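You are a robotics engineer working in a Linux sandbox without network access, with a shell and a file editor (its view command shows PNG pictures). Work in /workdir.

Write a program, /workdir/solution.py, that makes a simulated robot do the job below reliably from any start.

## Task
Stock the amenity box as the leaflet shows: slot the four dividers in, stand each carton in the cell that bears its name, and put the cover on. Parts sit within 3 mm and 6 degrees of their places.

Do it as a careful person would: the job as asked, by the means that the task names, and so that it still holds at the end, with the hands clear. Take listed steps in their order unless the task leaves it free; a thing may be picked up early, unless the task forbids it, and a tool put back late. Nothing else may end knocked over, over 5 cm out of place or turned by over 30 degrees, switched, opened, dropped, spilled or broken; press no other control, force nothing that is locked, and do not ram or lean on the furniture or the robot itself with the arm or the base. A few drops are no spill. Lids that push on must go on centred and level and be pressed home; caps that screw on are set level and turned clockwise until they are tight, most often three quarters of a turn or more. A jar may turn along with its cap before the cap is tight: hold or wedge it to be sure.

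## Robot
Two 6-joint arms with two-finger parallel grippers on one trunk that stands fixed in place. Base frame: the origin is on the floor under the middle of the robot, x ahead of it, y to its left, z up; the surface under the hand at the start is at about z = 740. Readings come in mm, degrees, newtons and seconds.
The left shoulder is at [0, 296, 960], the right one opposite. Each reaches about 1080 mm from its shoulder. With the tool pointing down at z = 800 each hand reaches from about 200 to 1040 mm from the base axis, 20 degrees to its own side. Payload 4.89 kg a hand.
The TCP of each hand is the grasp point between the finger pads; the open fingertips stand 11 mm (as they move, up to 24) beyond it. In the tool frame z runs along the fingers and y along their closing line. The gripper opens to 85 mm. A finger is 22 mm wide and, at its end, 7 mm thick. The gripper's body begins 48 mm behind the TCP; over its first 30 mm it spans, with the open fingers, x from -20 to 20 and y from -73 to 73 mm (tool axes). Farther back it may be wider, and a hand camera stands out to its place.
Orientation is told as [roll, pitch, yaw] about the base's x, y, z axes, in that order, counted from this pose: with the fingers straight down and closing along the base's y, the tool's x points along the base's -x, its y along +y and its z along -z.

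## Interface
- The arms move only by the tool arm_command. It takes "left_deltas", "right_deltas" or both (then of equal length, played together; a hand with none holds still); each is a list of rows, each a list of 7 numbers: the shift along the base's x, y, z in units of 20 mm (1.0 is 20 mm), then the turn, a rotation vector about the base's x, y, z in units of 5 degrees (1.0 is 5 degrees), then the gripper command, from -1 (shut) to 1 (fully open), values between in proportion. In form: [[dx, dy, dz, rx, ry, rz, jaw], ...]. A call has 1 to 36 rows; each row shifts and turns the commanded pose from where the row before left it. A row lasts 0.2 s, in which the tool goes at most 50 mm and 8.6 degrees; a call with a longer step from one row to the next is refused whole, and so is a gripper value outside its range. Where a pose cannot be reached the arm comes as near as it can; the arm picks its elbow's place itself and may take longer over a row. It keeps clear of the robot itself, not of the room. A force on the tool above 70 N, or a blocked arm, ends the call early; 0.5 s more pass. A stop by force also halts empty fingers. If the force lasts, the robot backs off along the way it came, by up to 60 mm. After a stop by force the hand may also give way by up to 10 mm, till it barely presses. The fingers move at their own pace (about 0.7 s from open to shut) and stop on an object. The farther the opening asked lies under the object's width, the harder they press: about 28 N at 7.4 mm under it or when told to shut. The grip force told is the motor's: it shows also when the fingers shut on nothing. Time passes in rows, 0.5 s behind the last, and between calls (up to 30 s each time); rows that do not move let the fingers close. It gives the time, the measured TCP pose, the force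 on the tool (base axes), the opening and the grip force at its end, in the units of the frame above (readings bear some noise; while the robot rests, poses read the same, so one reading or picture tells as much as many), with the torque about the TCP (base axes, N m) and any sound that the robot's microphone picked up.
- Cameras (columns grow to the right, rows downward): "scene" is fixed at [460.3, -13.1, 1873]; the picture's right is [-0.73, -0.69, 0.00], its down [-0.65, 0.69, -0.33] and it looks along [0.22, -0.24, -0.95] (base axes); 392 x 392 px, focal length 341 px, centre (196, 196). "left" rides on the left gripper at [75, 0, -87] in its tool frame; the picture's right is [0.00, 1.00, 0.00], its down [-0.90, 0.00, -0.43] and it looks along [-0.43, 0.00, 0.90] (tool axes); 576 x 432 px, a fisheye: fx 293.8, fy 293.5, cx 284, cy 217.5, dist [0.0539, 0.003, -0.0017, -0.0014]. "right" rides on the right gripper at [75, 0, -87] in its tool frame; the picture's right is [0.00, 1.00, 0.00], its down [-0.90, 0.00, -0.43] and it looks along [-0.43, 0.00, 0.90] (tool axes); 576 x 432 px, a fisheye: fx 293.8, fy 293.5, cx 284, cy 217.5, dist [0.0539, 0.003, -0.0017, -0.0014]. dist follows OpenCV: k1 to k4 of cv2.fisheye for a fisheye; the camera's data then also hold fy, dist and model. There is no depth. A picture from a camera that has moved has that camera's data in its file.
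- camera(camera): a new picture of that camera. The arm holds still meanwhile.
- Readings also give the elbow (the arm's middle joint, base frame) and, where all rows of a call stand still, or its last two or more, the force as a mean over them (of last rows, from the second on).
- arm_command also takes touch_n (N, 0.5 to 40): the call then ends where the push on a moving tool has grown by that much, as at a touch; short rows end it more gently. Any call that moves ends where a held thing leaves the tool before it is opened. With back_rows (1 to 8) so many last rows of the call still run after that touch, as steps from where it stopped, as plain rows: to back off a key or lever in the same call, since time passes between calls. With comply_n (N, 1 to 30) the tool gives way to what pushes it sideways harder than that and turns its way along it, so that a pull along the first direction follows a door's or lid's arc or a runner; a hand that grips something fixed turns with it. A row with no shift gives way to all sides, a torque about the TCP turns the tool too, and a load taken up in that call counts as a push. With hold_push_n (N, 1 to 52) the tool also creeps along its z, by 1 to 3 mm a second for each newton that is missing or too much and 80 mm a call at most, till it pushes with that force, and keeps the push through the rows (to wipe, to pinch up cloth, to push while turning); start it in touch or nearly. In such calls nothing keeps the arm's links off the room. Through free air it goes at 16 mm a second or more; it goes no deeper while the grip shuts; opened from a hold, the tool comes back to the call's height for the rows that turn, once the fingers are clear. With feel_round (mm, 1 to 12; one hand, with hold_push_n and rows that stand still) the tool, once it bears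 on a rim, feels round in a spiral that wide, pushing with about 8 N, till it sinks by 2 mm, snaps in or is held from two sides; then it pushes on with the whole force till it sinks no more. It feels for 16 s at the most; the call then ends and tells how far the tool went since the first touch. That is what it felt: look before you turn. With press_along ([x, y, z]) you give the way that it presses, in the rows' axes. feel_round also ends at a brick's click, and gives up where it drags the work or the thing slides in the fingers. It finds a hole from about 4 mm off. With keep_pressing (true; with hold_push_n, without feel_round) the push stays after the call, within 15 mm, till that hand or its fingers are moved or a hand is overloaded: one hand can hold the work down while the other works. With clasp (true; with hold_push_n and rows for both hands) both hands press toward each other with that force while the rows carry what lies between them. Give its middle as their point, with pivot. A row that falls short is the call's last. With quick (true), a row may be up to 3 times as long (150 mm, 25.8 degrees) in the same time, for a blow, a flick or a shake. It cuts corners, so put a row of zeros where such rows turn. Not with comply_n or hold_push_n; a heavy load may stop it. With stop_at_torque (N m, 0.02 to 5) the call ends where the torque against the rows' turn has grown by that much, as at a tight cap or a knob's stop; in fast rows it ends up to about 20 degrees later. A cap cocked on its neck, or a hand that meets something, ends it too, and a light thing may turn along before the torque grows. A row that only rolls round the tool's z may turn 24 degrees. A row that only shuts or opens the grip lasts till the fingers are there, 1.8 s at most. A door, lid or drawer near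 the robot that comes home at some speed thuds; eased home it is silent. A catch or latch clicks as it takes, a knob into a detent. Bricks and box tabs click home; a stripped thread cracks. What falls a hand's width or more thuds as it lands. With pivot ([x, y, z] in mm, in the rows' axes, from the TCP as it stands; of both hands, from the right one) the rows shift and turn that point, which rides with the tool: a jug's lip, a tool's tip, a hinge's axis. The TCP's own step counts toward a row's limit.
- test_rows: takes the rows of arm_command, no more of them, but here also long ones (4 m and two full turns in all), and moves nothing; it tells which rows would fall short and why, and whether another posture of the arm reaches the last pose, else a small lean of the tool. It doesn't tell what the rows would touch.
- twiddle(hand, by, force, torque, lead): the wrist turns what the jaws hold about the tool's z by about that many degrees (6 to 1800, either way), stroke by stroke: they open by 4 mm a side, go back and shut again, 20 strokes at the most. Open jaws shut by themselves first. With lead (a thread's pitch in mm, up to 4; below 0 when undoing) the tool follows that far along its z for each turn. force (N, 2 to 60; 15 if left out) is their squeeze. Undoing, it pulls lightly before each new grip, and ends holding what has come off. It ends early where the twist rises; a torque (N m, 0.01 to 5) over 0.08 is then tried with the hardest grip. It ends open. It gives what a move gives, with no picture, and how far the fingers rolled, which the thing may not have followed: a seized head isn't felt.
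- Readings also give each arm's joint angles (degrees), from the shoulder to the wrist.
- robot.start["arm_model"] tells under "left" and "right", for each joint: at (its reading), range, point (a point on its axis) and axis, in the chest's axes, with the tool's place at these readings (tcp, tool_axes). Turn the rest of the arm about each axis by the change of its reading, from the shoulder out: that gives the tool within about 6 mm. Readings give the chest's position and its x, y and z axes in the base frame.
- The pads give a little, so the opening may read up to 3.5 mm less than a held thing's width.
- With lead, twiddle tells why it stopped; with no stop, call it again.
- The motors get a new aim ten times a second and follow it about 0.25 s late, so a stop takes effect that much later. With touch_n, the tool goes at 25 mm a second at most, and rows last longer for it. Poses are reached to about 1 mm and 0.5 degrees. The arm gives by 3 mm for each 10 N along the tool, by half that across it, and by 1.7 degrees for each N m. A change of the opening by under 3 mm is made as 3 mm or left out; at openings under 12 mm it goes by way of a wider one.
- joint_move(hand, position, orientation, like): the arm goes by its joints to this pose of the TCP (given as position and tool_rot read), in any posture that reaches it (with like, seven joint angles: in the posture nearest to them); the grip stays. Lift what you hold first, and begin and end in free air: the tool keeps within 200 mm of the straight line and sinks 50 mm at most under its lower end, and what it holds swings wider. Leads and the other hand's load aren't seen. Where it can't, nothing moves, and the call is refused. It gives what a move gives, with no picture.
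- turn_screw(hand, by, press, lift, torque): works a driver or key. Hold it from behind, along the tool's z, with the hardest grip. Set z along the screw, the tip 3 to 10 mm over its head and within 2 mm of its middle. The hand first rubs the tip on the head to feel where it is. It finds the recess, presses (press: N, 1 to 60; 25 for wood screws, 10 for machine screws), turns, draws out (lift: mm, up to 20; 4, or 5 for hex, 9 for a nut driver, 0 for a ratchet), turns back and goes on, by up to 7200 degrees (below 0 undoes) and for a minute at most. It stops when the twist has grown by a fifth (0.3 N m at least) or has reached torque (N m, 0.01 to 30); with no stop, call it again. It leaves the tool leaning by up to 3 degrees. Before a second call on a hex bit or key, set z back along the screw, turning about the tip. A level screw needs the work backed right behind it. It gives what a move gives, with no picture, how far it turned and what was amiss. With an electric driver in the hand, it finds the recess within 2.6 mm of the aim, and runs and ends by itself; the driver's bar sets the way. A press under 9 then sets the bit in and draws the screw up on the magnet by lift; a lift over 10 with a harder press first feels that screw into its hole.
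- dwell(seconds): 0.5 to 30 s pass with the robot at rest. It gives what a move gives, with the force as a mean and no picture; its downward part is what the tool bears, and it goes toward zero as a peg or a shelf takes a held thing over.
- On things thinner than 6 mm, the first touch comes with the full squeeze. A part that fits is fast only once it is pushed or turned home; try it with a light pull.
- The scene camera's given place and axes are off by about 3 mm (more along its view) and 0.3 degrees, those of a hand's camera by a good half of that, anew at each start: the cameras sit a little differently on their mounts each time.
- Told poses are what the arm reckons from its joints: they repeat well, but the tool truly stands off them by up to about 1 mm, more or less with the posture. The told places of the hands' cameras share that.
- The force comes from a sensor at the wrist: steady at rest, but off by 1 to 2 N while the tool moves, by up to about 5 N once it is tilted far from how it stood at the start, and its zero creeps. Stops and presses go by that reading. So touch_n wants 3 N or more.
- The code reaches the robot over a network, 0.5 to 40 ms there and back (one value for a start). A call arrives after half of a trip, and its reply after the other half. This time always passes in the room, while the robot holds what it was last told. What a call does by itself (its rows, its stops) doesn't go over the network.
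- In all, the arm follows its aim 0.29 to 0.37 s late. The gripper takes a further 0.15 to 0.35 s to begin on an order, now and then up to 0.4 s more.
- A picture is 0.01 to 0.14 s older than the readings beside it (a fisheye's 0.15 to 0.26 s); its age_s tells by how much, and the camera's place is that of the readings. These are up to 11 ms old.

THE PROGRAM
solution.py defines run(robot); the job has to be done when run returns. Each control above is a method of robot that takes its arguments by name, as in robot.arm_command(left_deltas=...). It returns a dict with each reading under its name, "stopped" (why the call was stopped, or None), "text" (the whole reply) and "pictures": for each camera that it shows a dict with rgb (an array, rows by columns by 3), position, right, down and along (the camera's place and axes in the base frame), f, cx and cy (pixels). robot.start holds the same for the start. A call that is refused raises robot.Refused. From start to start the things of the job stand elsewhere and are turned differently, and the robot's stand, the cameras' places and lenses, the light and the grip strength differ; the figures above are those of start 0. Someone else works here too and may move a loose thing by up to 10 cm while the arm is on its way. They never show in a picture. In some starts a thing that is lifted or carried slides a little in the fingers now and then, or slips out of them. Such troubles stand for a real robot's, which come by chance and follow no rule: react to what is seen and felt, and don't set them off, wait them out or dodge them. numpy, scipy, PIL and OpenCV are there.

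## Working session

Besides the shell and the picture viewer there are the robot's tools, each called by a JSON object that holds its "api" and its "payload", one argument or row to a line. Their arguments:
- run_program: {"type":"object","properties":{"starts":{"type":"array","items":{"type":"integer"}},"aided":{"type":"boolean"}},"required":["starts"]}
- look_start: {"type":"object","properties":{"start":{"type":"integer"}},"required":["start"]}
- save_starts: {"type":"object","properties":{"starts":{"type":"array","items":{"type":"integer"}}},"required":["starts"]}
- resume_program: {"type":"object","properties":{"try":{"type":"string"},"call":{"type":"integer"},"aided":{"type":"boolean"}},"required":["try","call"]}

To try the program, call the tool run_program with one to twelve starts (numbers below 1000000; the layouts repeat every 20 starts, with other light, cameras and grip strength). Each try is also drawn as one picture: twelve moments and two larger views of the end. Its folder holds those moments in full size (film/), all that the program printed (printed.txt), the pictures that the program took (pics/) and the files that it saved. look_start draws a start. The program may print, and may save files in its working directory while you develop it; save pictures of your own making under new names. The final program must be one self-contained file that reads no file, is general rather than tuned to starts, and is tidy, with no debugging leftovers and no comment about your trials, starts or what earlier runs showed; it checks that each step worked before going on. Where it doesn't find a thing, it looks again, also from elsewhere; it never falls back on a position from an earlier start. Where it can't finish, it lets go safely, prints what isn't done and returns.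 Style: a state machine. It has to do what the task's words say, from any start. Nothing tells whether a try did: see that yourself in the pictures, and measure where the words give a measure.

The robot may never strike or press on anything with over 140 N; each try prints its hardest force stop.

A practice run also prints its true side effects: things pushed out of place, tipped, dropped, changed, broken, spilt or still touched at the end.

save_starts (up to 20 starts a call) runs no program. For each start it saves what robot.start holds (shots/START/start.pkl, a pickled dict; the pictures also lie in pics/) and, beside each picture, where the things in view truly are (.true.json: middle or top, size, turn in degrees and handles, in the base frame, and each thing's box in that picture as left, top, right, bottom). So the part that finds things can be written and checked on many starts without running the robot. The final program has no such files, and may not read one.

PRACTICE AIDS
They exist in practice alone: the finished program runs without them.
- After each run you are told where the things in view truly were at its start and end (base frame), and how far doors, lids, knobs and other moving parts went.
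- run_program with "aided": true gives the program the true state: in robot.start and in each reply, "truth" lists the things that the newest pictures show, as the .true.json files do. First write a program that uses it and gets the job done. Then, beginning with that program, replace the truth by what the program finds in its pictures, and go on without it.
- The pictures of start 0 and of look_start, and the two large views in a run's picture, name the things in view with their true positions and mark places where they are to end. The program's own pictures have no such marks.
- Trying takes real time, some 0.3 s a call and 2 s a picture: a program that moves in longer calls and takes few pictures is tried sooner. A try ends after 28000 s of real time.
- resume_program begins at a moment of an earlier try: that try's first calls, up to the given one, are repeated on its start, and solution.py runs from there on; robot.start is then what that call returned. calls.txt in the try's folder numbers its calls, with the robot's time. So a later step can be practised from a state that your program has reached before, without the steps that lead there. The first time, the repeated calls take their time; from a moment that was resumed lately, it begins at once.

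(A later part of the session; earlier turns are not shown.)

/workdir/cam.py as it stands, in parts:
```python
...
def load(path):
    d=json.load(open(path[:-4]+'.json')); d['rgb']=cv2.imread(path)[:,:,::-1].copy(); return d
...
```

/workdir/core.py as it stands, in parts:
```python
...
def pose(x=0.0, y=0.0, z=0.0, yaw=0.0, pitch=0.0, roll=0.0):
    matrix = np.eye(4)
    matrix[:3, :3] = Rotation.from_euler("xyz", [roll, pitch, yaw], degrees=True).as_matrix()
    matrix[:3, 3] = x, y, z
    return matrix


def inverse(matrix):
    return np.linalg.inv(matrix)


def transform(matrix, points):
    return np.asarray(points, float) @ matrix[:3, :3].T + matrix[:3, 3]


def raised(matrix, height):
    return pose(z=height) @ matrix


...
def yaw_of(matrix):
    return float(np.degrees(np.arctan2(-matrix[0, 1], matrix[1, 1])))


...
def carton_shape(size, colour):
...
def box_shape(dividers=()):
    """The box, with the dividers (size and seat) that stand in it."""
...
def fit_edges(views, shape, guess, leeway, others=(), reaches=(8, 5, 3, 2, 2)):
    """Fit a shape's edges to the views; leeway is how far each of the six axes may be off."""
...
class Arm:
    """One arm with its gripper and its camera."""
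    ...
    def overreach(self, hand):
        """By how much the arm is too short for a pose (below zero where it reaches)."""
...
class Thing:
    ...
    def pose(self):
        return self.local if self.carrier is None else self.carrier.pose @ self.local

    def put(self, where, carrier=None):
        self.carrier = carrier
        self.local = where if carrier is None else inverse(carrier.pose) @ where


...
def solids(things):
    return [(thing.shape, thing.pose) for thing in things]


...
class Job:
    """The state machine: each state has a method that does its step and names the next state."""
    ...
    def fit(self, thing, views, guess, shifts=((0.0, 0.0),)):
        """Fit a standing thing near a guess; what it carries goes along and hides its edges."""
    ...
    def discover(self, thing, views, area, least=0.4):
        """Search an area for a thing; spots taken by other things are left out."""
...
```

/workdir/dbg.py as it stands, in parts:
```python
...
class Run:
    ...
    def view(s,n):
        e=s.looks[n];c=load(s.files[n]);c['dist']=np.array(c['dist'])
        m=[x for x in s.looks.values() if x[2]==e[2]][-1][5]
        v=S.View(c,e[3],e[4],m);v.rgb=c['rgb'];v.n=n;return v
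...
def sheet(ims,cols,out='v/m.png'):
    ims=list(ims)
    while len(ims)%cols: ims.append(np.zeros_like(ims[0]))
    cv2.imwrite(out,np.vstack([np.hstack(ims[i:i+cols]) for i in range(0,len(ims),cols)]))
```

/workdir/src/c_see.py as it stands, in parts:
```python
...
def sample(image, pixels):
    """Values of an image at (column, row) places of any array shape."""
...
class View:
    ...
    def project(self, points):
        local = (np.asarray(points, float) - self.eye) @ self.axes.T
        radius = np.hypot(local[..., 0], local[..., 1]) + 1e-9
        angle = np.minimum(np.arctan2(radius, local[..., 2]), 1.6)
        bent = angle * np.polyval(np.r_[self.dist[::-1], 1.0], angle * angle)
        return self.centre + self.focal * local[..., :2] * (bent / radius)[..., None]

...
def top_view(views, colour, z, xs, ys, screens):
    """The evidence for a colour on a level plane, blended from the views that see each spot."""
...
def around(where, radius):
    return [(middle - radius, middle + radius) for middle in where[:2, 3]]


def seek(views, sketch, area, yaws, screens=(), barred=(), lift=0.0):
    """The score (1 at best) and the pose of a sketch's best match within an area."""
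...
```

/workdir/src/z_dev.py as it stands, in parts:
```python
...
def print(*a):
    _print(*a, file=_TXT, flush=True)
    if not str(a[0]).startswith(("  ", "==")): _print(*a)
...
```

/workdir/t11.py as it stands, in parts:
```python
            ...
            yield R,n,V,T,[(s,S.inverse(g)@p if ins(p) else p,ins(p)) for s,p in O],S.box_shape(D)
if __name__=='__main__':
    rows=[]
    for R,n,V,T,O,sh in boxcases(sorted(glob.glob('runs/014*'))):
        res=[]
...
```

```bash
cd /workdir && grep -n "55 black" runs/017_start16/log.txt | head -22 | cut -c1-130; python - <<'E'
from dbg import *
R=Run('017_start22');R2=Run('017_start28');R3=Run('017_start16')
import re
def up(v,sc=1.3): return cv2.resize(v.rgb[:,:,::-1],None,fx=sc,fy=sc,interpolation=cv2.INTER_CUBIC)
sheet([up(R.view(10)),up(R.view(11)),up(R3.view(2)),up(R2.view(37))],2)
import pickle
s=pickle.load(open('shots/0/start.pkl','rb'))
for side in ('left','right'):
    m=s['arm_model'][side]; print(side,{k:np.round(v,1).tolist() if k in('at','range','point','axis','tcp') else v for k,v in m.items()})
E
grep -B3 -A6 "DROPPED" runs/017_start28/log.txt | cut -c1-200
```

```text
18:  fit#15 v[0, 1, 2, 3] 55 black sup 0.56 n47 at 432.7 -471.0 740.0 90.5 0.0 0.0 d [2.7, -4.9, 0.0, 0.0, 0.0, -3.5] sx 1.25
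19:  fit#16 v[0, 1, 2, 3] 55 black sup 0.32 n27 at 427.7 -471.2 740.0 101.0 0.0 0.0 d [2.9, -8.9, -0.0, 0.0, 0.0, 7.0] sx 2.07
20:  fit#17 v[0, 1, 2, 3] 55 black sup 0.56 n47 at 432.8 -471.1 739.9 90.6 0.0 -0.0 d [2.5, 4.0, -0.1, -0.0, 0.0, -3.4] sx 1.11
21:  fit#18 v[0, 1, 2, 3] 55 black sup 0.56 n47 at 432.3 -467.1 740.1 89.6 -0.0 0.0 d [-2.4, -4.8, 0.1, 0.0, -0.0, -4.4] sx 1.39
22:  fit#19 v[0, 1, 2, 3] 55 black sup 0.50 n42 at 433.3 -477.5 739.9 93.2 0.0 0.0 d [5.2, -5.0, -0.1, 0.0, 0.0, -0.8] sx 1.83
23:  fit#20 v[0, 1, 2, 3] 55 black sup 0.38 n25 at 786.1 473.2 740.0 6.1 -0.0 -0.0 d [-0.9, 0.2, -0.0, -0.0, -0.0, 2.1] sx 1.64
24:  fit#21 v[0, 1, 2, 3] 55 black sup 0.46 n25 at 784.7 474.1 739.6 5.1 -0.0 0.0 d [-2.2, -7.8, -0.4, 0.0, -0.0, 1.1] sx 1.50
25:  fit#22 v[0, 1, 2, 3] 55 black sup 0.39 n26 at 786.4 472.4 740.3 5.5 -0.0 -0.0 d [-0.7, 8.5, 0.3, -0.0, -0.0, 1.5] sx 1.73
26:  fit#23 v[0, 1, 2, 3] 55 black sup 0.36 n26 at 794.2 474.4 740.0 6.2 -0.0 -0.0 d [-1.7, 0.9, -0.0, -0.0, -0.0, 2.2] sx 1.74
27:  fit#24 v[0, 1, 2, 3] 55 black sup 0.35 n22 at 778.7 472.3 740.0 5.0 -0.0 0.0 d [0.7, -0.1, 0.0, 0.0, -0.0, 1.0] sx 1.62
28:  fit#25 v[0, 1, 2, 3] 55 black sup 0.27 n23 at 435.4 -409.1 740.0 102.8 0.0 0.0 d [3.7, -7.1, -0.0, 0.0, 0.0, 2.8] sx 2.22
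29:  fit#26 v[0, 1, 2, 3] 55 black sup 0.26 n22 at 428.1 -414.7 740.1 100.5 0.0 0.0 d [-0.5, -8.0, 0.1, 0.0, 0.0, 0.5] sx 2.21
30:  fit#27 v[0, 1, 2, 3] 55 black sup 0.27 n23 at 437.0 -410.8 740.0 102.1 0.0 -0.0 d [1.8, 0.6, -0.0, -0.0, 0.0, 2.1] sx 0.91
31:  fit#28 v[0, 1, 2, 3] 55 black sup 0.33 n28 at 432.8 -401.7 740.0 98.7 0.0 0.0 d [2.4, -5.8, 0.0, 0.0, 0.0, -1.3] sx 1.72
32:  fit#29 v[0, 1, 2, 3] 55 black sup 0.37 n31 at 432.7 -419.4 740.0 93.0 0.0 0.0 d [3.1, -2.7, 0.0, 0.0, 0.0, -7.0] sx 0.91
33:  fit#30 v[0, 1, 2, 3] 55 black sup 0.43 n36 at 433.2 -497.6 740.0 108.4 0.0 -0.0 d [0.9, -1.7, -0.0, -0.0, 0.0, -1.6] sx 2.06
34:  fit#31 v[0, 1, 2, 3] 55 black sup 0.44 n37 at 433.5 -498.6 740.0 108.7 0.0 0.0 d [-0.1, -10.5, 0.0, 0.0, 0.0, -1.3] sx 1.67
35:  fit#32 v[0, 1, 2, 3] 55 black sup 0.45 n38 at 432.4 -494.3 739.9 108.1 0.0 -0.0 d [4.3, 7.0, -0.1, -0.0, 0.0, -1.9] sx 1.17
36:  fit#33 v[0, 1, 2, 3] 55 black sup 0.44 n37 at 431.8 -493.1 740.1 108.4 -0.0 -0.0 d [-3.3, -1.8, 0.1, -0.0, -0.0, -1.6] sx 1.0
37:  fit#34 v[0, 1, 2, 3] 55 black sup 0.44 n37 at 436.4 -507.0 740.0 108.5 0.0 0.0 d [-0.0, -1.5, -0.0, 0.0, -0.0, -1.5] sx 2.94
243:  fit#177 v[20] 55 black sup 0.36 n21 at 436.3 -471.0 740.0 90.0 -0.0 0.0 d [-0.0, -3.5, 0.0, 0.0, -0.0, -0.5] sx 2.98
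244:  fit#178 v[20] 55 black sup 0.00 n0 at 423.7 -471.1 740.0 90.5 0.0 0.0 d [0.0, 0.0, 0.0, 0.0, 0.0, -0.0] sx 3.00
left {'at': [25.6, 17.6, 0.0, 79.1, 96.6, 90.0, 25.6], 'range': [[-170.0, 170.0], [-95.0, 112.0], [0.0, 0.0], [2.0, 164.0], [-66.0, 273.0], [-170.0, 170.0], [-175.0, 175.0]], 'point': [[60.0, 420.0, 0.0], [0.5, 295.5, 0.0], [0.5, 295.5, 0.0], [172.9, 358.3, 405.1], [524.2, 190.4, 359.5], [469.4, 75.8, 359.5], [559.6, 32.7, 259.5]], 'axis': [[0.0, 0.0, -1.0], [0.4, 0.9, 0.0], [0.0, 0.0, 0.0], [0.4, 0.9, 0.0], [-0.4, -0.9, 0.0], [0.9, -0.4, -0.0], [0.0, -0.0, 1.0]], 'slides': [False, False, False, False, False, False, False], 'tcp': [559.5, 32.7, 117.4], 'tool_axes': [[-1.0, -0.0003, 0.0004], [-0.0003, 1.0, 0.0003], [-0.0004, 0.0003, -1.0]]}
right {'at': [-13.4, -6.6, 0.0, 116.0, 109.4, 90.0, -13.4], 'range': [[-170.0, 170.0], [-95.0, 112.0], [0.0, 0.0], [2.0, 164.0], [-66.0, 273.0], [-170.0, 170.0], [-175.0, 175.0]], 'point': [[60.0, -420.0, 0.0], [92.1, -285.8, 0.0], [92.1, -285.8, 0.0], [14.0, -401.8, 422.2], [373.5, -487.8, 291.7], [403.1, -364.3, 291.7], [500.3, -387.6, 191.7]], 'axis': [[0.0, 0.0, 1.0], [0.2, 1.0, 0.0], [0.0, 0.0, 0.0], [0.2, 1.0, 0.0], [-0.2, -1.0, 0.0], [-1.0, 0.2, 0.0], [-0.0, -0.0, -1.0]], 'slides': [False, False, False, False, False, False, False], 'tcp': [500.2, -387.6, 49.7], 'tool_axes': [[-1.0, 0.0003, 0.0004], [0.0003, 1.0, -0.0003], [-0.0004, -0.0003, -1.0]]}
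  r n4  -> 794.8 -308.8 789.1 -13.8 -0.1 0.0 F[-0.2, 0.6, 0.1] T[-0.09, -0.05, 0.01] w21.6 g10.3 t344.2 
  r n7  -> 795.4 -307.8 837.9 -13.8 -0.1 0.0 F[0.4, 0.5, -0.2] T[-0.07, 0.04, -0.01] w17.1 g0.1 t346.5 STOP stopped in row 7 (right hand): the held thing left the tool; the commanded pose is now the m
== on_grasp dental kit carton -> CARRY
== on_carry dental kit carton -> DROPPED
  r n8  -> 786.2 -306.6 959.8 -0.4 -0.2 -0.1 F[0.0, 0.4, 0.4] T[-0.06, -0.04, 0.01] w85.1 g0.0 t348.7 
  truth [([705.0, -66.0, 755.0], 82.0, 0), ([705.0, -65.0, 764.0], 82.0, 0), ([796.0, -303.0, 757.0], 167.0, 0), ([556.0, -475.0, 757.0], 149.0, 0)]
  look 42
  fit#302 v[42] 160 green sup 0.99 n166 at 795.7 -304.3 740.3 166.9 0.0 0.1 d [3.5, -0.1, 0.3, 0.1, 0.0, 1.9] sx 0.27
== on_dropped dental kit carton -> CHOOSE
== on_choose dental kit carton -> APPROACH
```

View /workdir/v/m.png

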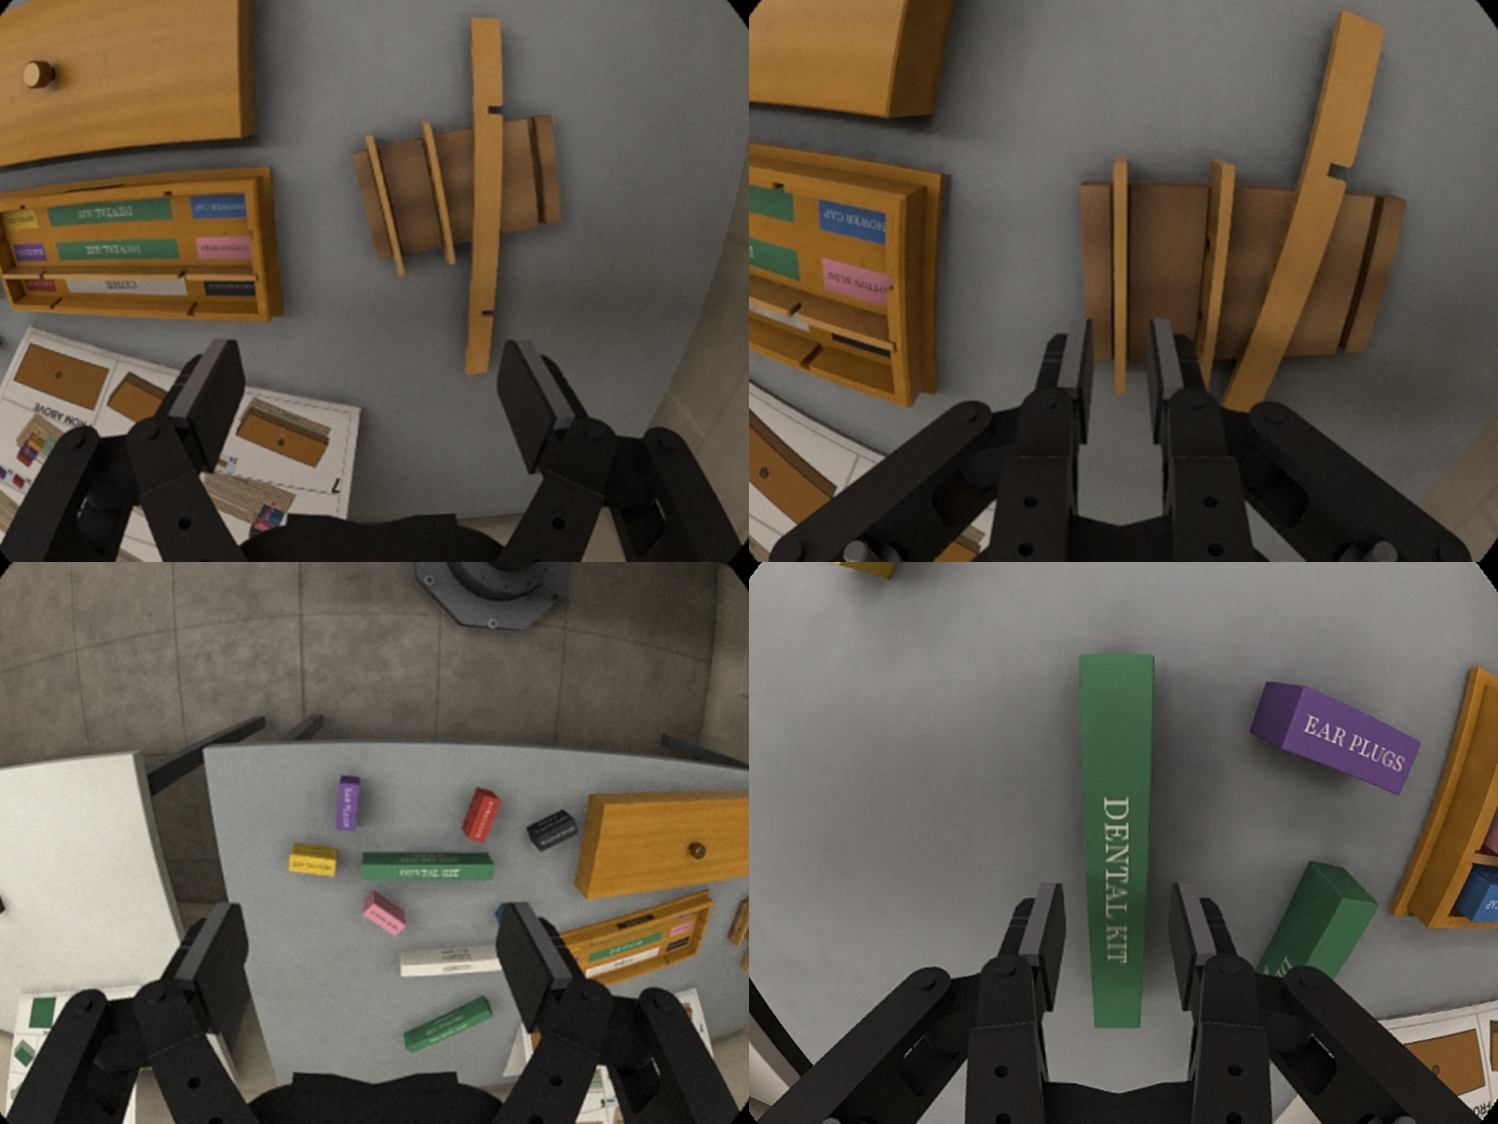

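```bash
cd /workdir && cat > t14.py <<'E'
from dbg import *
import re,sys
rows=[]
for d in sorted(glob.glob('runs/016*')+glob.glob('runs/017*')):
    R=Run(d);L=open(d+'/log.txt').read().split('\n')
    for i,l in enumerate(L):
        if l.startswith('== on_check') and 'carton' in l:
            k=int(re.search(r'fit#(\d+)',L[i-1]).group(1))
            V,sh,g,lee,O,re_,P=R.fit(k);v=V[0]
            B=[p for o,p in O if np.ptp(o.blocks[0][:,0])==335][0]
            oth=[(o,p) for o,p in O if np.ptp(o.blocks[0][:,0])!=335]
            seats=[(S.LONG_DIVIDER,S.pose(0,s*S.GROOVE_Y,S.FLOOR)) for s in(1,-1)]+[(S.SHORT_DIVIDER,S.pose(s*S.GROOVE_X,0,S.FLOOR,90)) for s in(1,-1)]
            fb=S.fit_edges(V,S.box_shape(seats),B,S.ON_TABLE,oth+[(sh,P)])
            seat=S.inverse(B)@g
            T=R.truth[v.n];b=[t for t in T if t['name']=='amenity box']
            if not b: continue
            TB=S.pose(*b[0]['centre'][:2],740,b[0]['yaw'])
            c=min([t for t in T if t['name'].endswith('carton')],key=lambda t:np.hypot(*(g[:2,3]-t['centre'][:2])))
            # use the fitted yaw for the true box (truth yaw is rounded)
            TB=S.pose(*b[0]['centre'][:2],740,S.yaw_of(fb.pose))
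            te=S.transform(S.inverse(TB@seat),c['centre'])[:2]
            e1=S.transform(S.inverse(g),S.transform(P,(0,0,17)))[:2]
            e2=S.transform(S.inverse(fb.pose@seat),S.transform(P,(0,0,17)))[:2]
            s=np.sign(g[:3,0]@v.hand[:3,0])
            rows.append((d[5:],sh.size[0],*(s*te),*(s*e1),*(s*e2),fb.support,R.log[k][-1]))
import pickle;pickle.dump(rows,open('v/rows14.pkl','wb'))
A=np.array([r[1:] for r in rows],float)
for n,m in(('short',A[:,0]==55),('long',A[:,0]==160)):
    a=A[m];print(n,len(a))
    for nm,x in(('true',a[:,1:3]),('check-true',a[:,3:5]-a[:,1:3]),('check2-true',a[:,5:7]-a[:,1:3]),('check2',a[:,5:7])):
        print('  ',nm,'mean',x.mean(0).round(2),'sd',x.std(0).round(2),'max',np.abs(x).max(0).round(1))
    print('   sup box min',np.sort(a[:,7])[:4].round(2),'carton',np.sort(a[:,8])[:4].round(2))
for r in rows:
    if np.hypot(r[2],r[3])>1.9 or np.hypot(r[6],r[7])>1.7: print(r[0],r[1],np.round(r[2:],1))
E
python t14.py; python - <<'E'
import core as S, pickle, numpy as np
class Rb: start=pickle.load(open('/workdir/shots/2/start.pkl','rb'))
a=S.Arm(Rb,'right')
for x,y,yaw in((997,-355,-77),(966,-247,-87),(1020,-100,-90),(1020,-500,-100)):
    for roll in(0,-6,-12,-18,6,12,18):
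        print((x,y),roll,[round(min(a.overreach(S.raised(S.pose(x,y,764,yaw+f)@S.pose(roll=roll*(1 if f==0 else -1))@S.pose(pitch=p)@S.pose(z=24),h)) for p in(0,8,-8,16,-16,24,-24,32,-32))) for h in(0,45) for f in(0,180)],end=' | ')
    print()
E
```

```text
short 63
   true mean [-0.22 -0.28] sd [0.9  0.85] max [3.7 2.1]
   check-true mean [-0.49  0.19] sd [0.69 0.51] max [2.2 1.4]
   check2-true mean [-0.54  0.18] sd [0.66 0.44] max [2.1 1.2]
   check2 mean [-0.76 -0.1 ] sd [0.73 0.6 ] max [3.2 1.6]
   sup box min [0.8  0.81 0.84 0.86] carton [0.6  0.6  0.64 0.64]
long 30
   true mean [ 0.28 -0.09] sd [0.97 0.81] max [2.4 1.2]
   check-true mean [-0.38 -0.09] sd [0.7  0.55] max [1.8 1.1]
   check2-true mean [-0.41 -0.02] sd [0.6  0.52] max [1.3 1.2]
   check2 mean [-0.14 -0.11] sd [0.67 0.46] max [1.7 1. ]
   sup box min [0.86 0.87 0.87 0.87] carton [0.92 0.94 0.94 0.94]
017_start10 55.0 [ 1.5 -1.5 -0.2 -0.8 -0.2 -1.   1.   0.9]
017_start13 55.0 [-1.9 -0.6 -1.3 -0.5 -2.2 -0.6  0.9  0.9]
017_start18 55.0 [ 1.3 -2.1  1.3 -1.5  1.  -1.3  1.   0.9]
017_start18 160.0 [ 2.  -1.   1.5 -0.1  1.2  0.2  0.9  1. ]
017_start18 160.0 [ 1.6 -1.   0.6 -0.1  0.4 -0.3  0.9  1. ]
017_start19 55.0 [ 0.2  1.2 -1.2  1.  -1.5  0.9  1.   0.9]
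017_start19 160.0 [1.9 1.2 0.6 0.6 0.7 0.7 0.9 1. ]
017_start19 55.0 [ 0.6  1.1 -1.5  1.  -1.4  1.   0.9  0.6]
017_start19 55.0 [-2.  -1.6 -1.  -0.4 -1.  -0.8  0.9  0.8]
017_start23 55.0 [-3.7 -1.  -3.2 -1.  -3.2 -0.9  1.   1. ]
017_start23 160.0 [2.  1.  0.2 0.4 0.7 0.2 0.9 0.9]
017_start23 55.0 [-1.3 -1.1 -1.3 -0.9 -1.7 -0.8  0.9  0.9]
017_start23 55.0 [-0.3 -2.  -1.8 -1.5 -1.6 -1.6  1.   1. ]
017_start27 160.0 [-2.4 -0.6 -1.6 -0.7 -1.7 -0.4  0.9  1. ]
017_start28 55.0 [-1.6  1.  -1.   0.4 -1.4  0.7  1.   0.8]
(997, -355) 0 [13, 13, 15, 15] | (997, -355) -6 [36, 36, 39, 39] | (997, -355) -12 [61, 61, 64, 64] | (997, -355) -18 [86, 86, 89, 89] | (997, -355) 6 [-11, -11, -8, -8] | (997, -355) 12 [-35, -35, -32, -32] | (997, -355) 18 [-58, -58, -56, -56] | 
(966, -247) 0 [0, 0, 3, 3] | (966, -247) -6 [25, 25, 29, 29] | (966, -247) -12 [52, 52, 56, 56] | (966, -247) -18 [78, 78, 82, 82] | (966, -247) 6 [-26, -26, -23, -23] | (966, -247) 12 [-52, -52, -48, -48] | (966, -247) 18 [-76, -76, -73, -73] | 
(1020, -100) 0 [62, 62, 64, 64] | (1020, -100) -6 [86, 86, 89, 89] | (1020, -100) -12 [111, 111, 114, 114] | (1020, -100) -18 [136, 136, 139, 139] | (1020, -100) 6 [39, 39, 41, 41] | (1020, -100) 12 [18, 18, 19, 19] | (1020, -100) 18 [-2, -2, -1, -1] | 
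(1020, -500) 0 [46, 46, 50, 50] | (1020, -500) -6 [73, 73, 77, 77] | (1020, -500) -12 [99, 99, 103, 103] | (1020, -500) -18 [126, 126, 130, 130] | (1020, -500) 6 [19, 19, 23, 23] | (1020, -500) 12 [-7, -7, -4, -4] | (1020, -500) 18 [-32, -32, -29, -29] | 
```

```bash
cd /workdir && awk '/on_check shoe/{p=1} p&&/^  r n/{print; c++} c>11{exit}' runs/017_start23/log.txt | cut -c1-110; grep -h "STOP " runs/017_start22/log.txt | head -2 | cut -c100-400; python - <<'E'
from dbg import *
R=Run('017_start23');R2=Run('017_start19');R3=Run('017_start18')
def up(v,sc=1.3): return cv2.resize(v.rgb[:,:,::-1],None,fx=sc,fy=sc,interpolation=cv2.INTER_CUBIC)
sheet([up(R.view(21)),up(R.view(27)),up(R.view(28)),up(R3.view(23))],2)
E
```

```text
  r n24  -> 361.2 -482.6 832.9 4.0 0.0 0.0 F[0.8, 0.8, 0.9] T[-0.12, 0.12, 0.0] w36.0 g0.2 t252.4 
  r n4  -> 361.4 -481.8 806.0 4.0 0.0 0.0 F[0.3, 0.1, 1.0] T[-0.01, 0.03, 0.0] w36.0 g0.1 t254.0 
  r n1  -> 361.4 -481.8 806.1 3.6 0.0 0.0 F[0.3, 0.1, 0.7] T[-0.01, 0.02, 0.0] w36.0 g0.0 t255.0 
  r n10 {'touch_n': 6.0} -> 360.7 -481.9 787.7 3.5 0.0 0.0 F[0.1, 0.7, 1.2] T[-0.1, 0.0, 0.0] w36.0 g0.1 t257.
  r n4  -> 360.7 -481.9 787.7 3.5 0.0 0.0 F[0.4, 0.4, 1.1] T[-0.05, 0.05, 0.01] w21.8 g15.3 t259.8 
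  r n7  -> 360.4 -481.8 837.7 3.5 0.0 0.0 F[0.7, 0.3, 0.4] T[-0.03, 0.1, -0.02] w21.8 g15.4 t261.8 
  r n25  -> 592.8 70.3 837.8 90.5 -0.2 0.2 F[0.2, 0.3, 1.3] T[-0.04, 0.02, 0.0] w21.8 g15.1 t267.5 
  r n1  -> 593.3 69.3 834.7 90.5 -0.2 0.2 F[1.0, 0.6, 0.7] T[-0.09, 0.14, 0.0] w21.8 g15.3 t268.7 
  r n30 {'touch_n': 5.0} -> 592.9 69.3 795.0 90.5 -0.2 0.2 F[1.2, 0.2, 1.2] T[-0.04, 0.11, 0.01] w21.8 g15.5 t
  r n4  -> 592.9 69.1 795.0 90.5 -0.7 0.2 F[0.6, 0.1, 0.4] T[-0.01, 0.08, 0.0] w28.9 g0.1 t277.1 
  r n10  -> 592.8 69.4 834.8 90.5 -0.7 0.2 F[0.0, 0.2, 1.2] T[-0.03, 0.01, -0.01] w28.9 g0.0 t279.7 
  r n17  -> 626.4 -253.7 834.0 -8.4 -0.3 0.3 F[0.5, 0.8, 0.5] T[-0.11, 0.07, 0.0] w36.0 g0.0 t284.0 
 STOP stopped in row 7 (left hand): the held thing left the tool; the commanded pose is now the measured one
```

View /workdir/v/m.png

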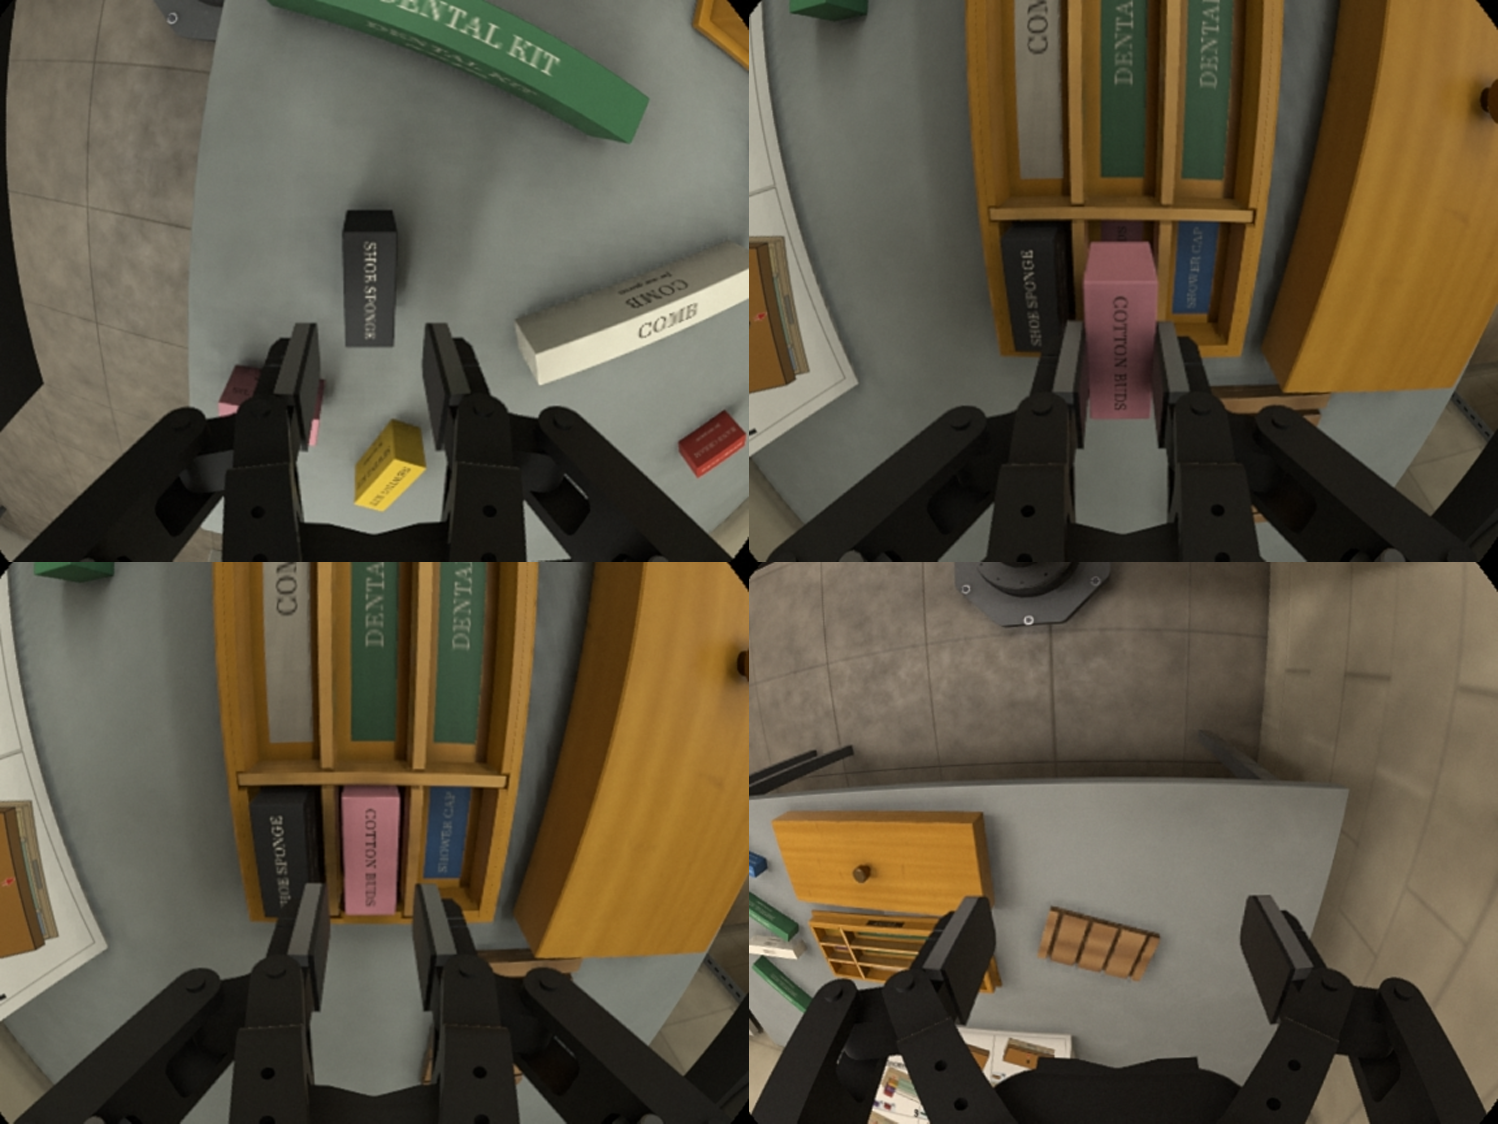

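```bash
cd /workdir && ls runs/002_start0/pics | grep png | tr '\n' ' '; python - <<'E'
from dbg import *
fs=sorted(glob.glob('runs/002_start0/pics/*.png'))
ims=[cv2.putText(cv2.resize(cv2.imread(f),(288,216)),os.path.basename(f),(5,15),0,.5,(0,255,255),1) for f in fs[:20]]
sheet(ims,5)
R=Run('017_start16');V=[R.view(i) for i in range(4)]
_,sh,g,lee,O,re_,P=R.fit(15)
scr=[(o,p) for o,p in O if np.ptp(o.blocks[0][:,1])>100]
for area in(S.around(S.pose(548,-124),20),S.around(S.pose(432,-471),20)):
  for vs in (V,V[2:3],V[3:],V[:1]):
    print([round(S.seek(vs,[part],area,[119.] if area[0][0]>500 else [90.],scr)[0],2) for part in sh.sketch], round(S.seek(vs,sh.sketch,area,np.arange(0,180,5),scr)[0],2))
v=V[2];p=v.project([548,-124,774]).astype(int);print(np.round(v.level[p[1]-6:p[1]+7:2,p[0]-14:p[0]+15:3],2))
E
```

```text
000_left.png 000_right.png 000_scene.png 004_right.png 006_right.png 008_right.png 011_right.png 013_right.png 017_right.png 019_right.png 021_right.png 023_right.png 026_right.png 028_right.png 030_right.png 033_right.png 035_right.png 038_right.png 041_left.png 043_left.png 046_left.png 048_left.png 050_left.png 053_left.png [0.94, -0.07, 0.0, 0.3] 0.76
[1.0, -0.13, 0.0, 0.3] 0.97
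[0.02, 0.0, 0.0, 0.15] 0.19
[1.0, 0.0, 0.0, 0.26] 1.02
[0.97, -0.0, 0.0, 0.3] 0.98
[0.97, -0.0, 0.0, 0.3] 0.98
[0.0, 0.0, 0.0, 0.0] 0.0
[0.0, 0.0, 0.0, 0.0] 0.0
[[-1.45 -1.16 -1.07 -1.35 -1.25 -1.   -0.93 -0.9  -0.58 -0.5 ]
 [-1.09 -1.03 -1.36 -1.21 -0.97 -0.98 -0.87 -0.57 -0.43 -0.72]
 [-1.17 -1.31 -1.07 -0.99 -0.97 -0.73 -0.44 -0.54 -0.84 -0.93]
 [-1.29 -1.02 -0.9  -0.92 -0.77 -0.4  -0.69 -0.92 -0.92 -0.67]
 [-1.05 -0.9  -0.87 -0.59 -0.54 -0.68 -0.97 -0.83 -0.5  -0.39]
 [-0.98 -0.63 -0.53 -0.48 -0.84 -0.93 -0.74 -0.42 -0.31 -0.36]
 [-1.01 -0.39 -0.7  -0.94 -0.88 -0.56 -0.31 -0.33 -0.32 -0.36]]
```

View /workdir/v/m.png

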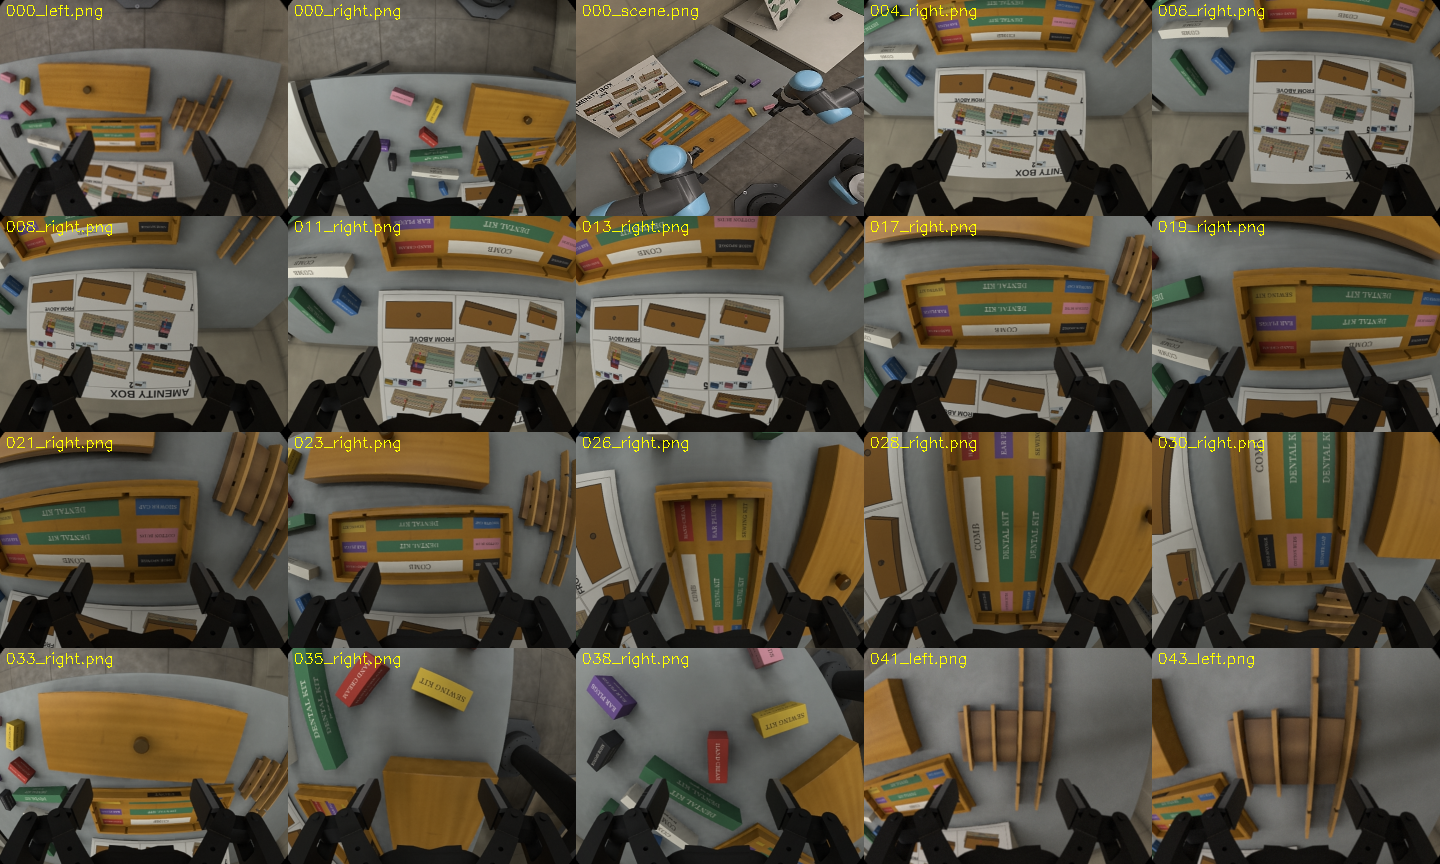

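```bash
cd /workdir && python - <<'E'
from dbg import *
R=Run('017_start16');v=R.view(3)
im=v.rgb[:,:,::-1].copy();p=v.project([548,-124,774]).astype(int);cv2.circle(im,tuple(p),22,(0,0,255),1)
im[v.free<.5]//=2
print(v.grey,R.view(2).grey,np.round(v.level[p[1]-2:p[1]+3:2,p[0]-6:p[0]+7:3],2),np.round(np.hypot(*v.tint)[p[1]-2:p[1]+3:2,p[0]-6:p[0]+7:3],2))
a=cv2.imread('runs/002_start0/pics/013_right.png')[215:345,100:420][::-1,::-1]
a=cv2.resize(a,(1063,432),interpolation=cv2.INTER_CUBIC)
cv2.imwrite('v/m.png',np.hstack([im,a]))
E
```

```text
[4.9133143 4.915822  4.869893 ] [4.904831  4.9089956 4.8648014] [[0.15 0.15 0.15 0.15 0.11]
 [0.14 0.16 0.17 0.15 0.15]
 [0.14 0.16 0.15 0.14 0.15]] [[0.15 0.16 0.14 0.15 0.13]
 [0.15 0.15 0.15 0.15 0.14]
 [0.15 0.15 0.15 0.15 0.15]]
```

View /workdir/v/m.png

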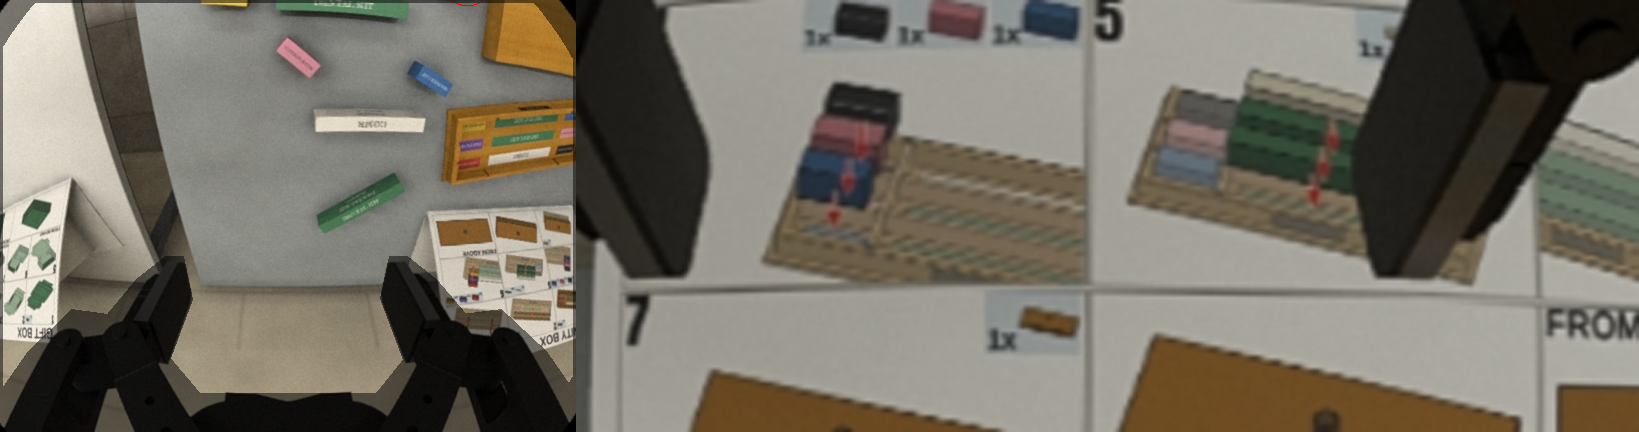

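```bash
cd /workdir
cat > t15.py <<'E'
from dbg import *
import sys,pickle
from multiprocessing import Pool
def one(d):
    R=Run(d);V=[R.view(i) for i in range(4)];T=sum([R.truth.get(i,[]) for i in range(4)],[])
    if not T: return []
    class Rb: start=pickle.load(open('shots/2/start.pkl','rb'))
    J=S.Job(Rb)
    sc,L=S.seek(V,J.leaflet.shape.sketch,((600,1100),(-400,400)),np.arange(-40.,41,4));J.leaflet.put(L)
    for t in (J.box,J.stand,J.cover): J.discover(t,V,S.WORK_AREA)
    fixed=S.solids([t for t in(J.leaflet,J.box,J.stand,J.cover) if t.known]);out=[]
    for c in J.cartons:
        if c.colour not in('black','white','blue','red'): continue
        bar=[]
        for k in range(5):
            sc,P=S.seek(V,c.shape.sketch,S.WORK_AREA,np.arange(0,180.,5),fixed,bar)
            if sc<.4: break
            f=J.fit(c,V,P,S.SHIFTS);fs=[J.fit(c,[v],f.pose) for v in V]
            b=max(fs,key=lambda f:f.support*min(f.count,40))
            e=min([np.hypot(*(f.pose[:2,3]-t['centre'][:2])) for t in T if t['name']==c.name]+[999])
            out.append((d[5:],c.colour,k,e<8,sc,f.support,f.count,f.spread[:2].max(),b.support,b.count,b.spread[:2].max(),e))
            bar.append((P[:2,3],40 if c.shape.size[0]<100 else 90))
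    return out
if __name__=='__main__':
    ds=sorted(glob.glob('runs/014*')+glob.glob('runs/016*')+glob.glob('runs/017*'))
    rows=sum(Pool(2).map(one,ds),[]);pickle.dump(rows,open('v/rows15.pkl','wb'))
    tr=[r for r in rows if r[3]];fa=[r for r in rows if not r[3]]
    print(len(tr),len(fa))
    for r in sorted(tr,key=lambda r:r[8])[:10]+[r for r in tr if r[2]>0]: print('T',r[:3],np.round(r[4:],2))
    for r in sorted(fa,key=lambda r:-r[8]*min(r[9],40))[:14]: print('F',r[:3],np.round(r[4:],2))
E
OMP_NUM_THREADS=1 timeout 560 python t15.py
```

```text
91 228
T ('017_start24', 'white', 0) [  1.2    0.5  202.     0.48   0.55  92.     0.63   2.05]
T ('017_start28', 'white', 0) [  1.19   0.6  177.     0.32   0.73 123.     0.36   2.32]
T ('014_start15', 'red', 0) [ 1.3   0.89 75.    0.33  0.77 65.    0.33  0.37]
T ('017_start18', 'black', 0) [ 1.08  0.77 65.    0.71  0.77 65.    0.72  0.61]
T ('017_start23', 'black', 0) [ 1.21  0.82 69.    0.33  0.82 69.    0.33  2.7 ]
T ('017_start16', 'white', 0) [1.25e+00 7.00e-01 4.49e+02 3.20e-01 8.50e-01 1.42e+02 4.30e-01 5.20e-01]
T ('017_start17', 'black', 0) [ 1.06  0.87 73.    0.42  0.86 72.    0.42  1.33]
T ('017_start23', 'white', 0) [  1.28   0.73 182.     0.27   0.86 144.     0.36   2.99]
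T ('017_start27', 'white', 0) [1.27e+00 6.70e-01 3.63e+02 3.30e-01 8.70e-01 4.50e+01 7.60e-01 8.30e-01]
T ('017_start10', 'white', 0) [  1.26   0.65 194.     0.53   0.88 147.     0.55   0.69]
T ('014_start7', 'black', 1) [ 1.    0.66 96.    0.45  0.99 83.    0.51  3.12]
T ('017_start27', 'black', 1) [  1.04   0.85 126.     0.35   1.    84.     0.51   1.98]
F ('014_start12', 'red', 2) [ 0.42  0.29 68.    0.49  1.   84.    0.57  9.15]
F ('014_start14', 'blue', 2) [  0.48   0.39 125.     0.99   0.98  55.     0.92  20.22]
F ('017_start24', 'white', 4) [  0.51   0.71  76.     2.99   0.96  76.     2.99 416.94]
F ('017_start17', 'blue', 1) [4.400e-01 7.000e-02 1.100e+01 9.300e-01 9.200e-01 7.700e+01 7.700e-01
 2.461e+01]
F ('014_start7', 'white', 4) [  0.59   0.34 146.     0.95   0.84  71.     2.85  82.4 ]
F ('017_start18', 'white', 3) [  0.55   0.49 177.     1.12   0.73  52.     2.46  81.72]
F ('014_start1', 'white', 4) [  0.58   0.37 207.     1.02   0.72  58.     2.13  84.12]
F ('014_start7', 'black', 0) [  1.09   0.69  58.     0.91   0.69  58.     0.98 316.7 ]
F ('017_start27', 'black', 0) [  1.1    0.7   59.     0.89   0.69  58.     0.95 317.08]
F ('017_start18', 'black', 2) [  0.81   0.54  45.     2.33   0.68  57.     2.11 310.15]
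F ('014_start14', 'white', 3) [  0.54   0.32 193.     0.62   0.67  64.     2.67  87.32]
F ('017_start19', 'black', 1) [  1.02   0.56  47.     1.2    0.63  53.     0.87 302.58]
F ('014_start13', 'white', 2) [  0.55   0.4  171.     1.4    0.62  53.     2.99  92.52]
F ('017_start19', 'white', 3) [  0.58   0.45 174.     0.95   0.62  47.     2.95  78.17]
```

```bash
cd /workdir && python - <<'E'
from dbg import *
R=Run('017_start16');V=[R.view(i) for i in range(4)]
_,sh,g,lee,O,re_,P=R.fit(15)
scr=[(o,p) for o,p in O if np.ptp(o.blocks[0][:,1])>100]
xs,ys=np.arange(480,620.),np.arange(-190,-50.)
ims=[]
for vs in [[v] for v in V]+[V]:
    m=S.top_view(vs,'black',774,xs,ys,scr);ims.append(cv2.resize(cv2.cvtColor((m*255).astype(np.uint8),8),(280,280)))
for v in V+[V[0]]:
    g=np.stack([*np.meshgrid(xs,ys,indexing='ij'),np.full((140,140),774.)],-1);ims.append(cv2.resize(S.sample(v.rgb[:,:,::-1].copy(),v.project(g)),(280,280)))
sheet(ims,5)
E
```

```text
(no output)
```

View /workdir/v/m.png

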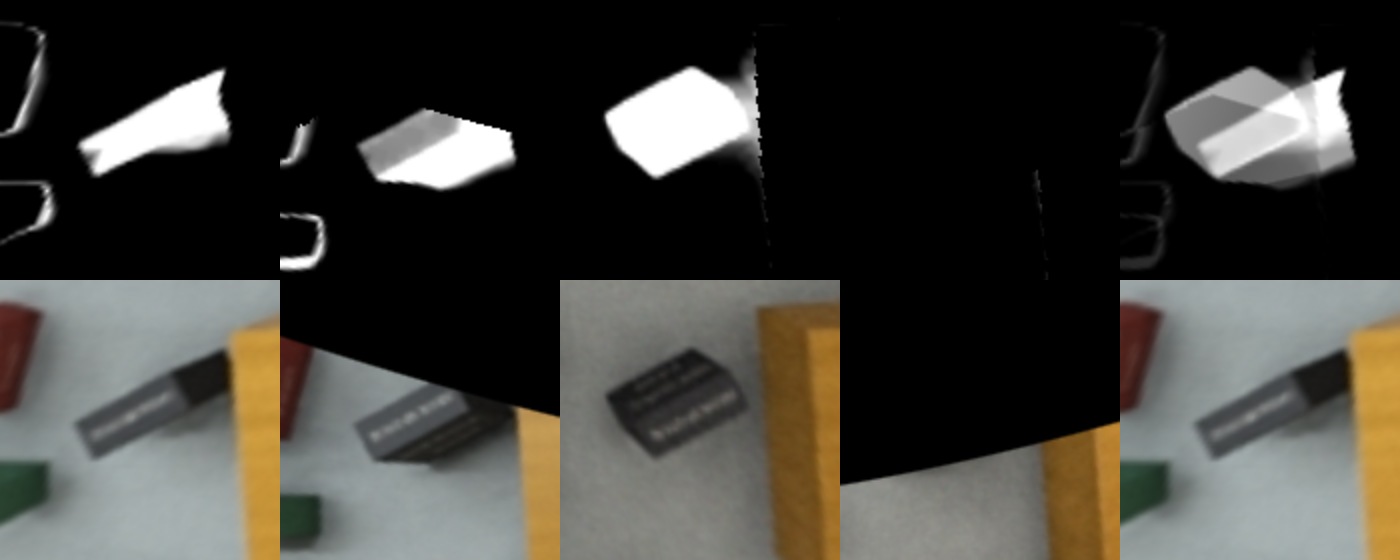

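```bash
cd /workdir && cat > t16.py <<'E'
from dbg import *
import re
best={}
for d in sorted(glob.glob('runs/017*'))[:6]:
    R=Run(d)
    for n in sorted(R.truth):
        if n<20 or n not in R.looks: continue
        v=None
        for t in R.truth[n]:
            if not t['name'].endswith('carton') or t['centre'][2]!=757: continue
            if v is None: v=R.view(n)
            L=160 if t['name'][:4] in('comb','dent') else 55
            P=S.pose(*t['centre'][:2],740,t['yaw']);e=S.transform(S.inverse(P),v.eye);s=np.sign(e[1])
            e0=e-[0,11*s,17];q=abs(e0[1])/np.linalg.norm(e0)**2
            C=S.transform(P,[(x,11*s,z) for x in(-27,27) for z in(0,34)])
            if S.sample(v.free,v.project(C)).min()<1: continue
            k=(t['name'],s)
            if k not in best or q>best[k][0]: best[k]=(q,v,P,L)
ims=[]
for (name,s),(q,v,P,L) in sorted(best.items()):
    col=[c for n,c,*_ in S.CELLS if name.startswith(n)][0]
    P=S.fit_edges([v],S.carton_shape((L,22.,34.),col),P,S.ON_TABLE).pose
    xs,zs=np.meshgrid(-s*np.arange(-40,40,.25),np.arange(38,-4,-.25))
    im=S.sample(v.rgb[:,:,::-1].copy(),v.project(S.transform(P,np.stack([xs,0*xs+11*s,zs],-1))))
    for z in(0,10,17,24,34): im[int((38-z)*4),:14]=(0,255,255)
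    ims.append(im)
sheet(ims,4)
E
python t16.py
```

```text
(no output)
```

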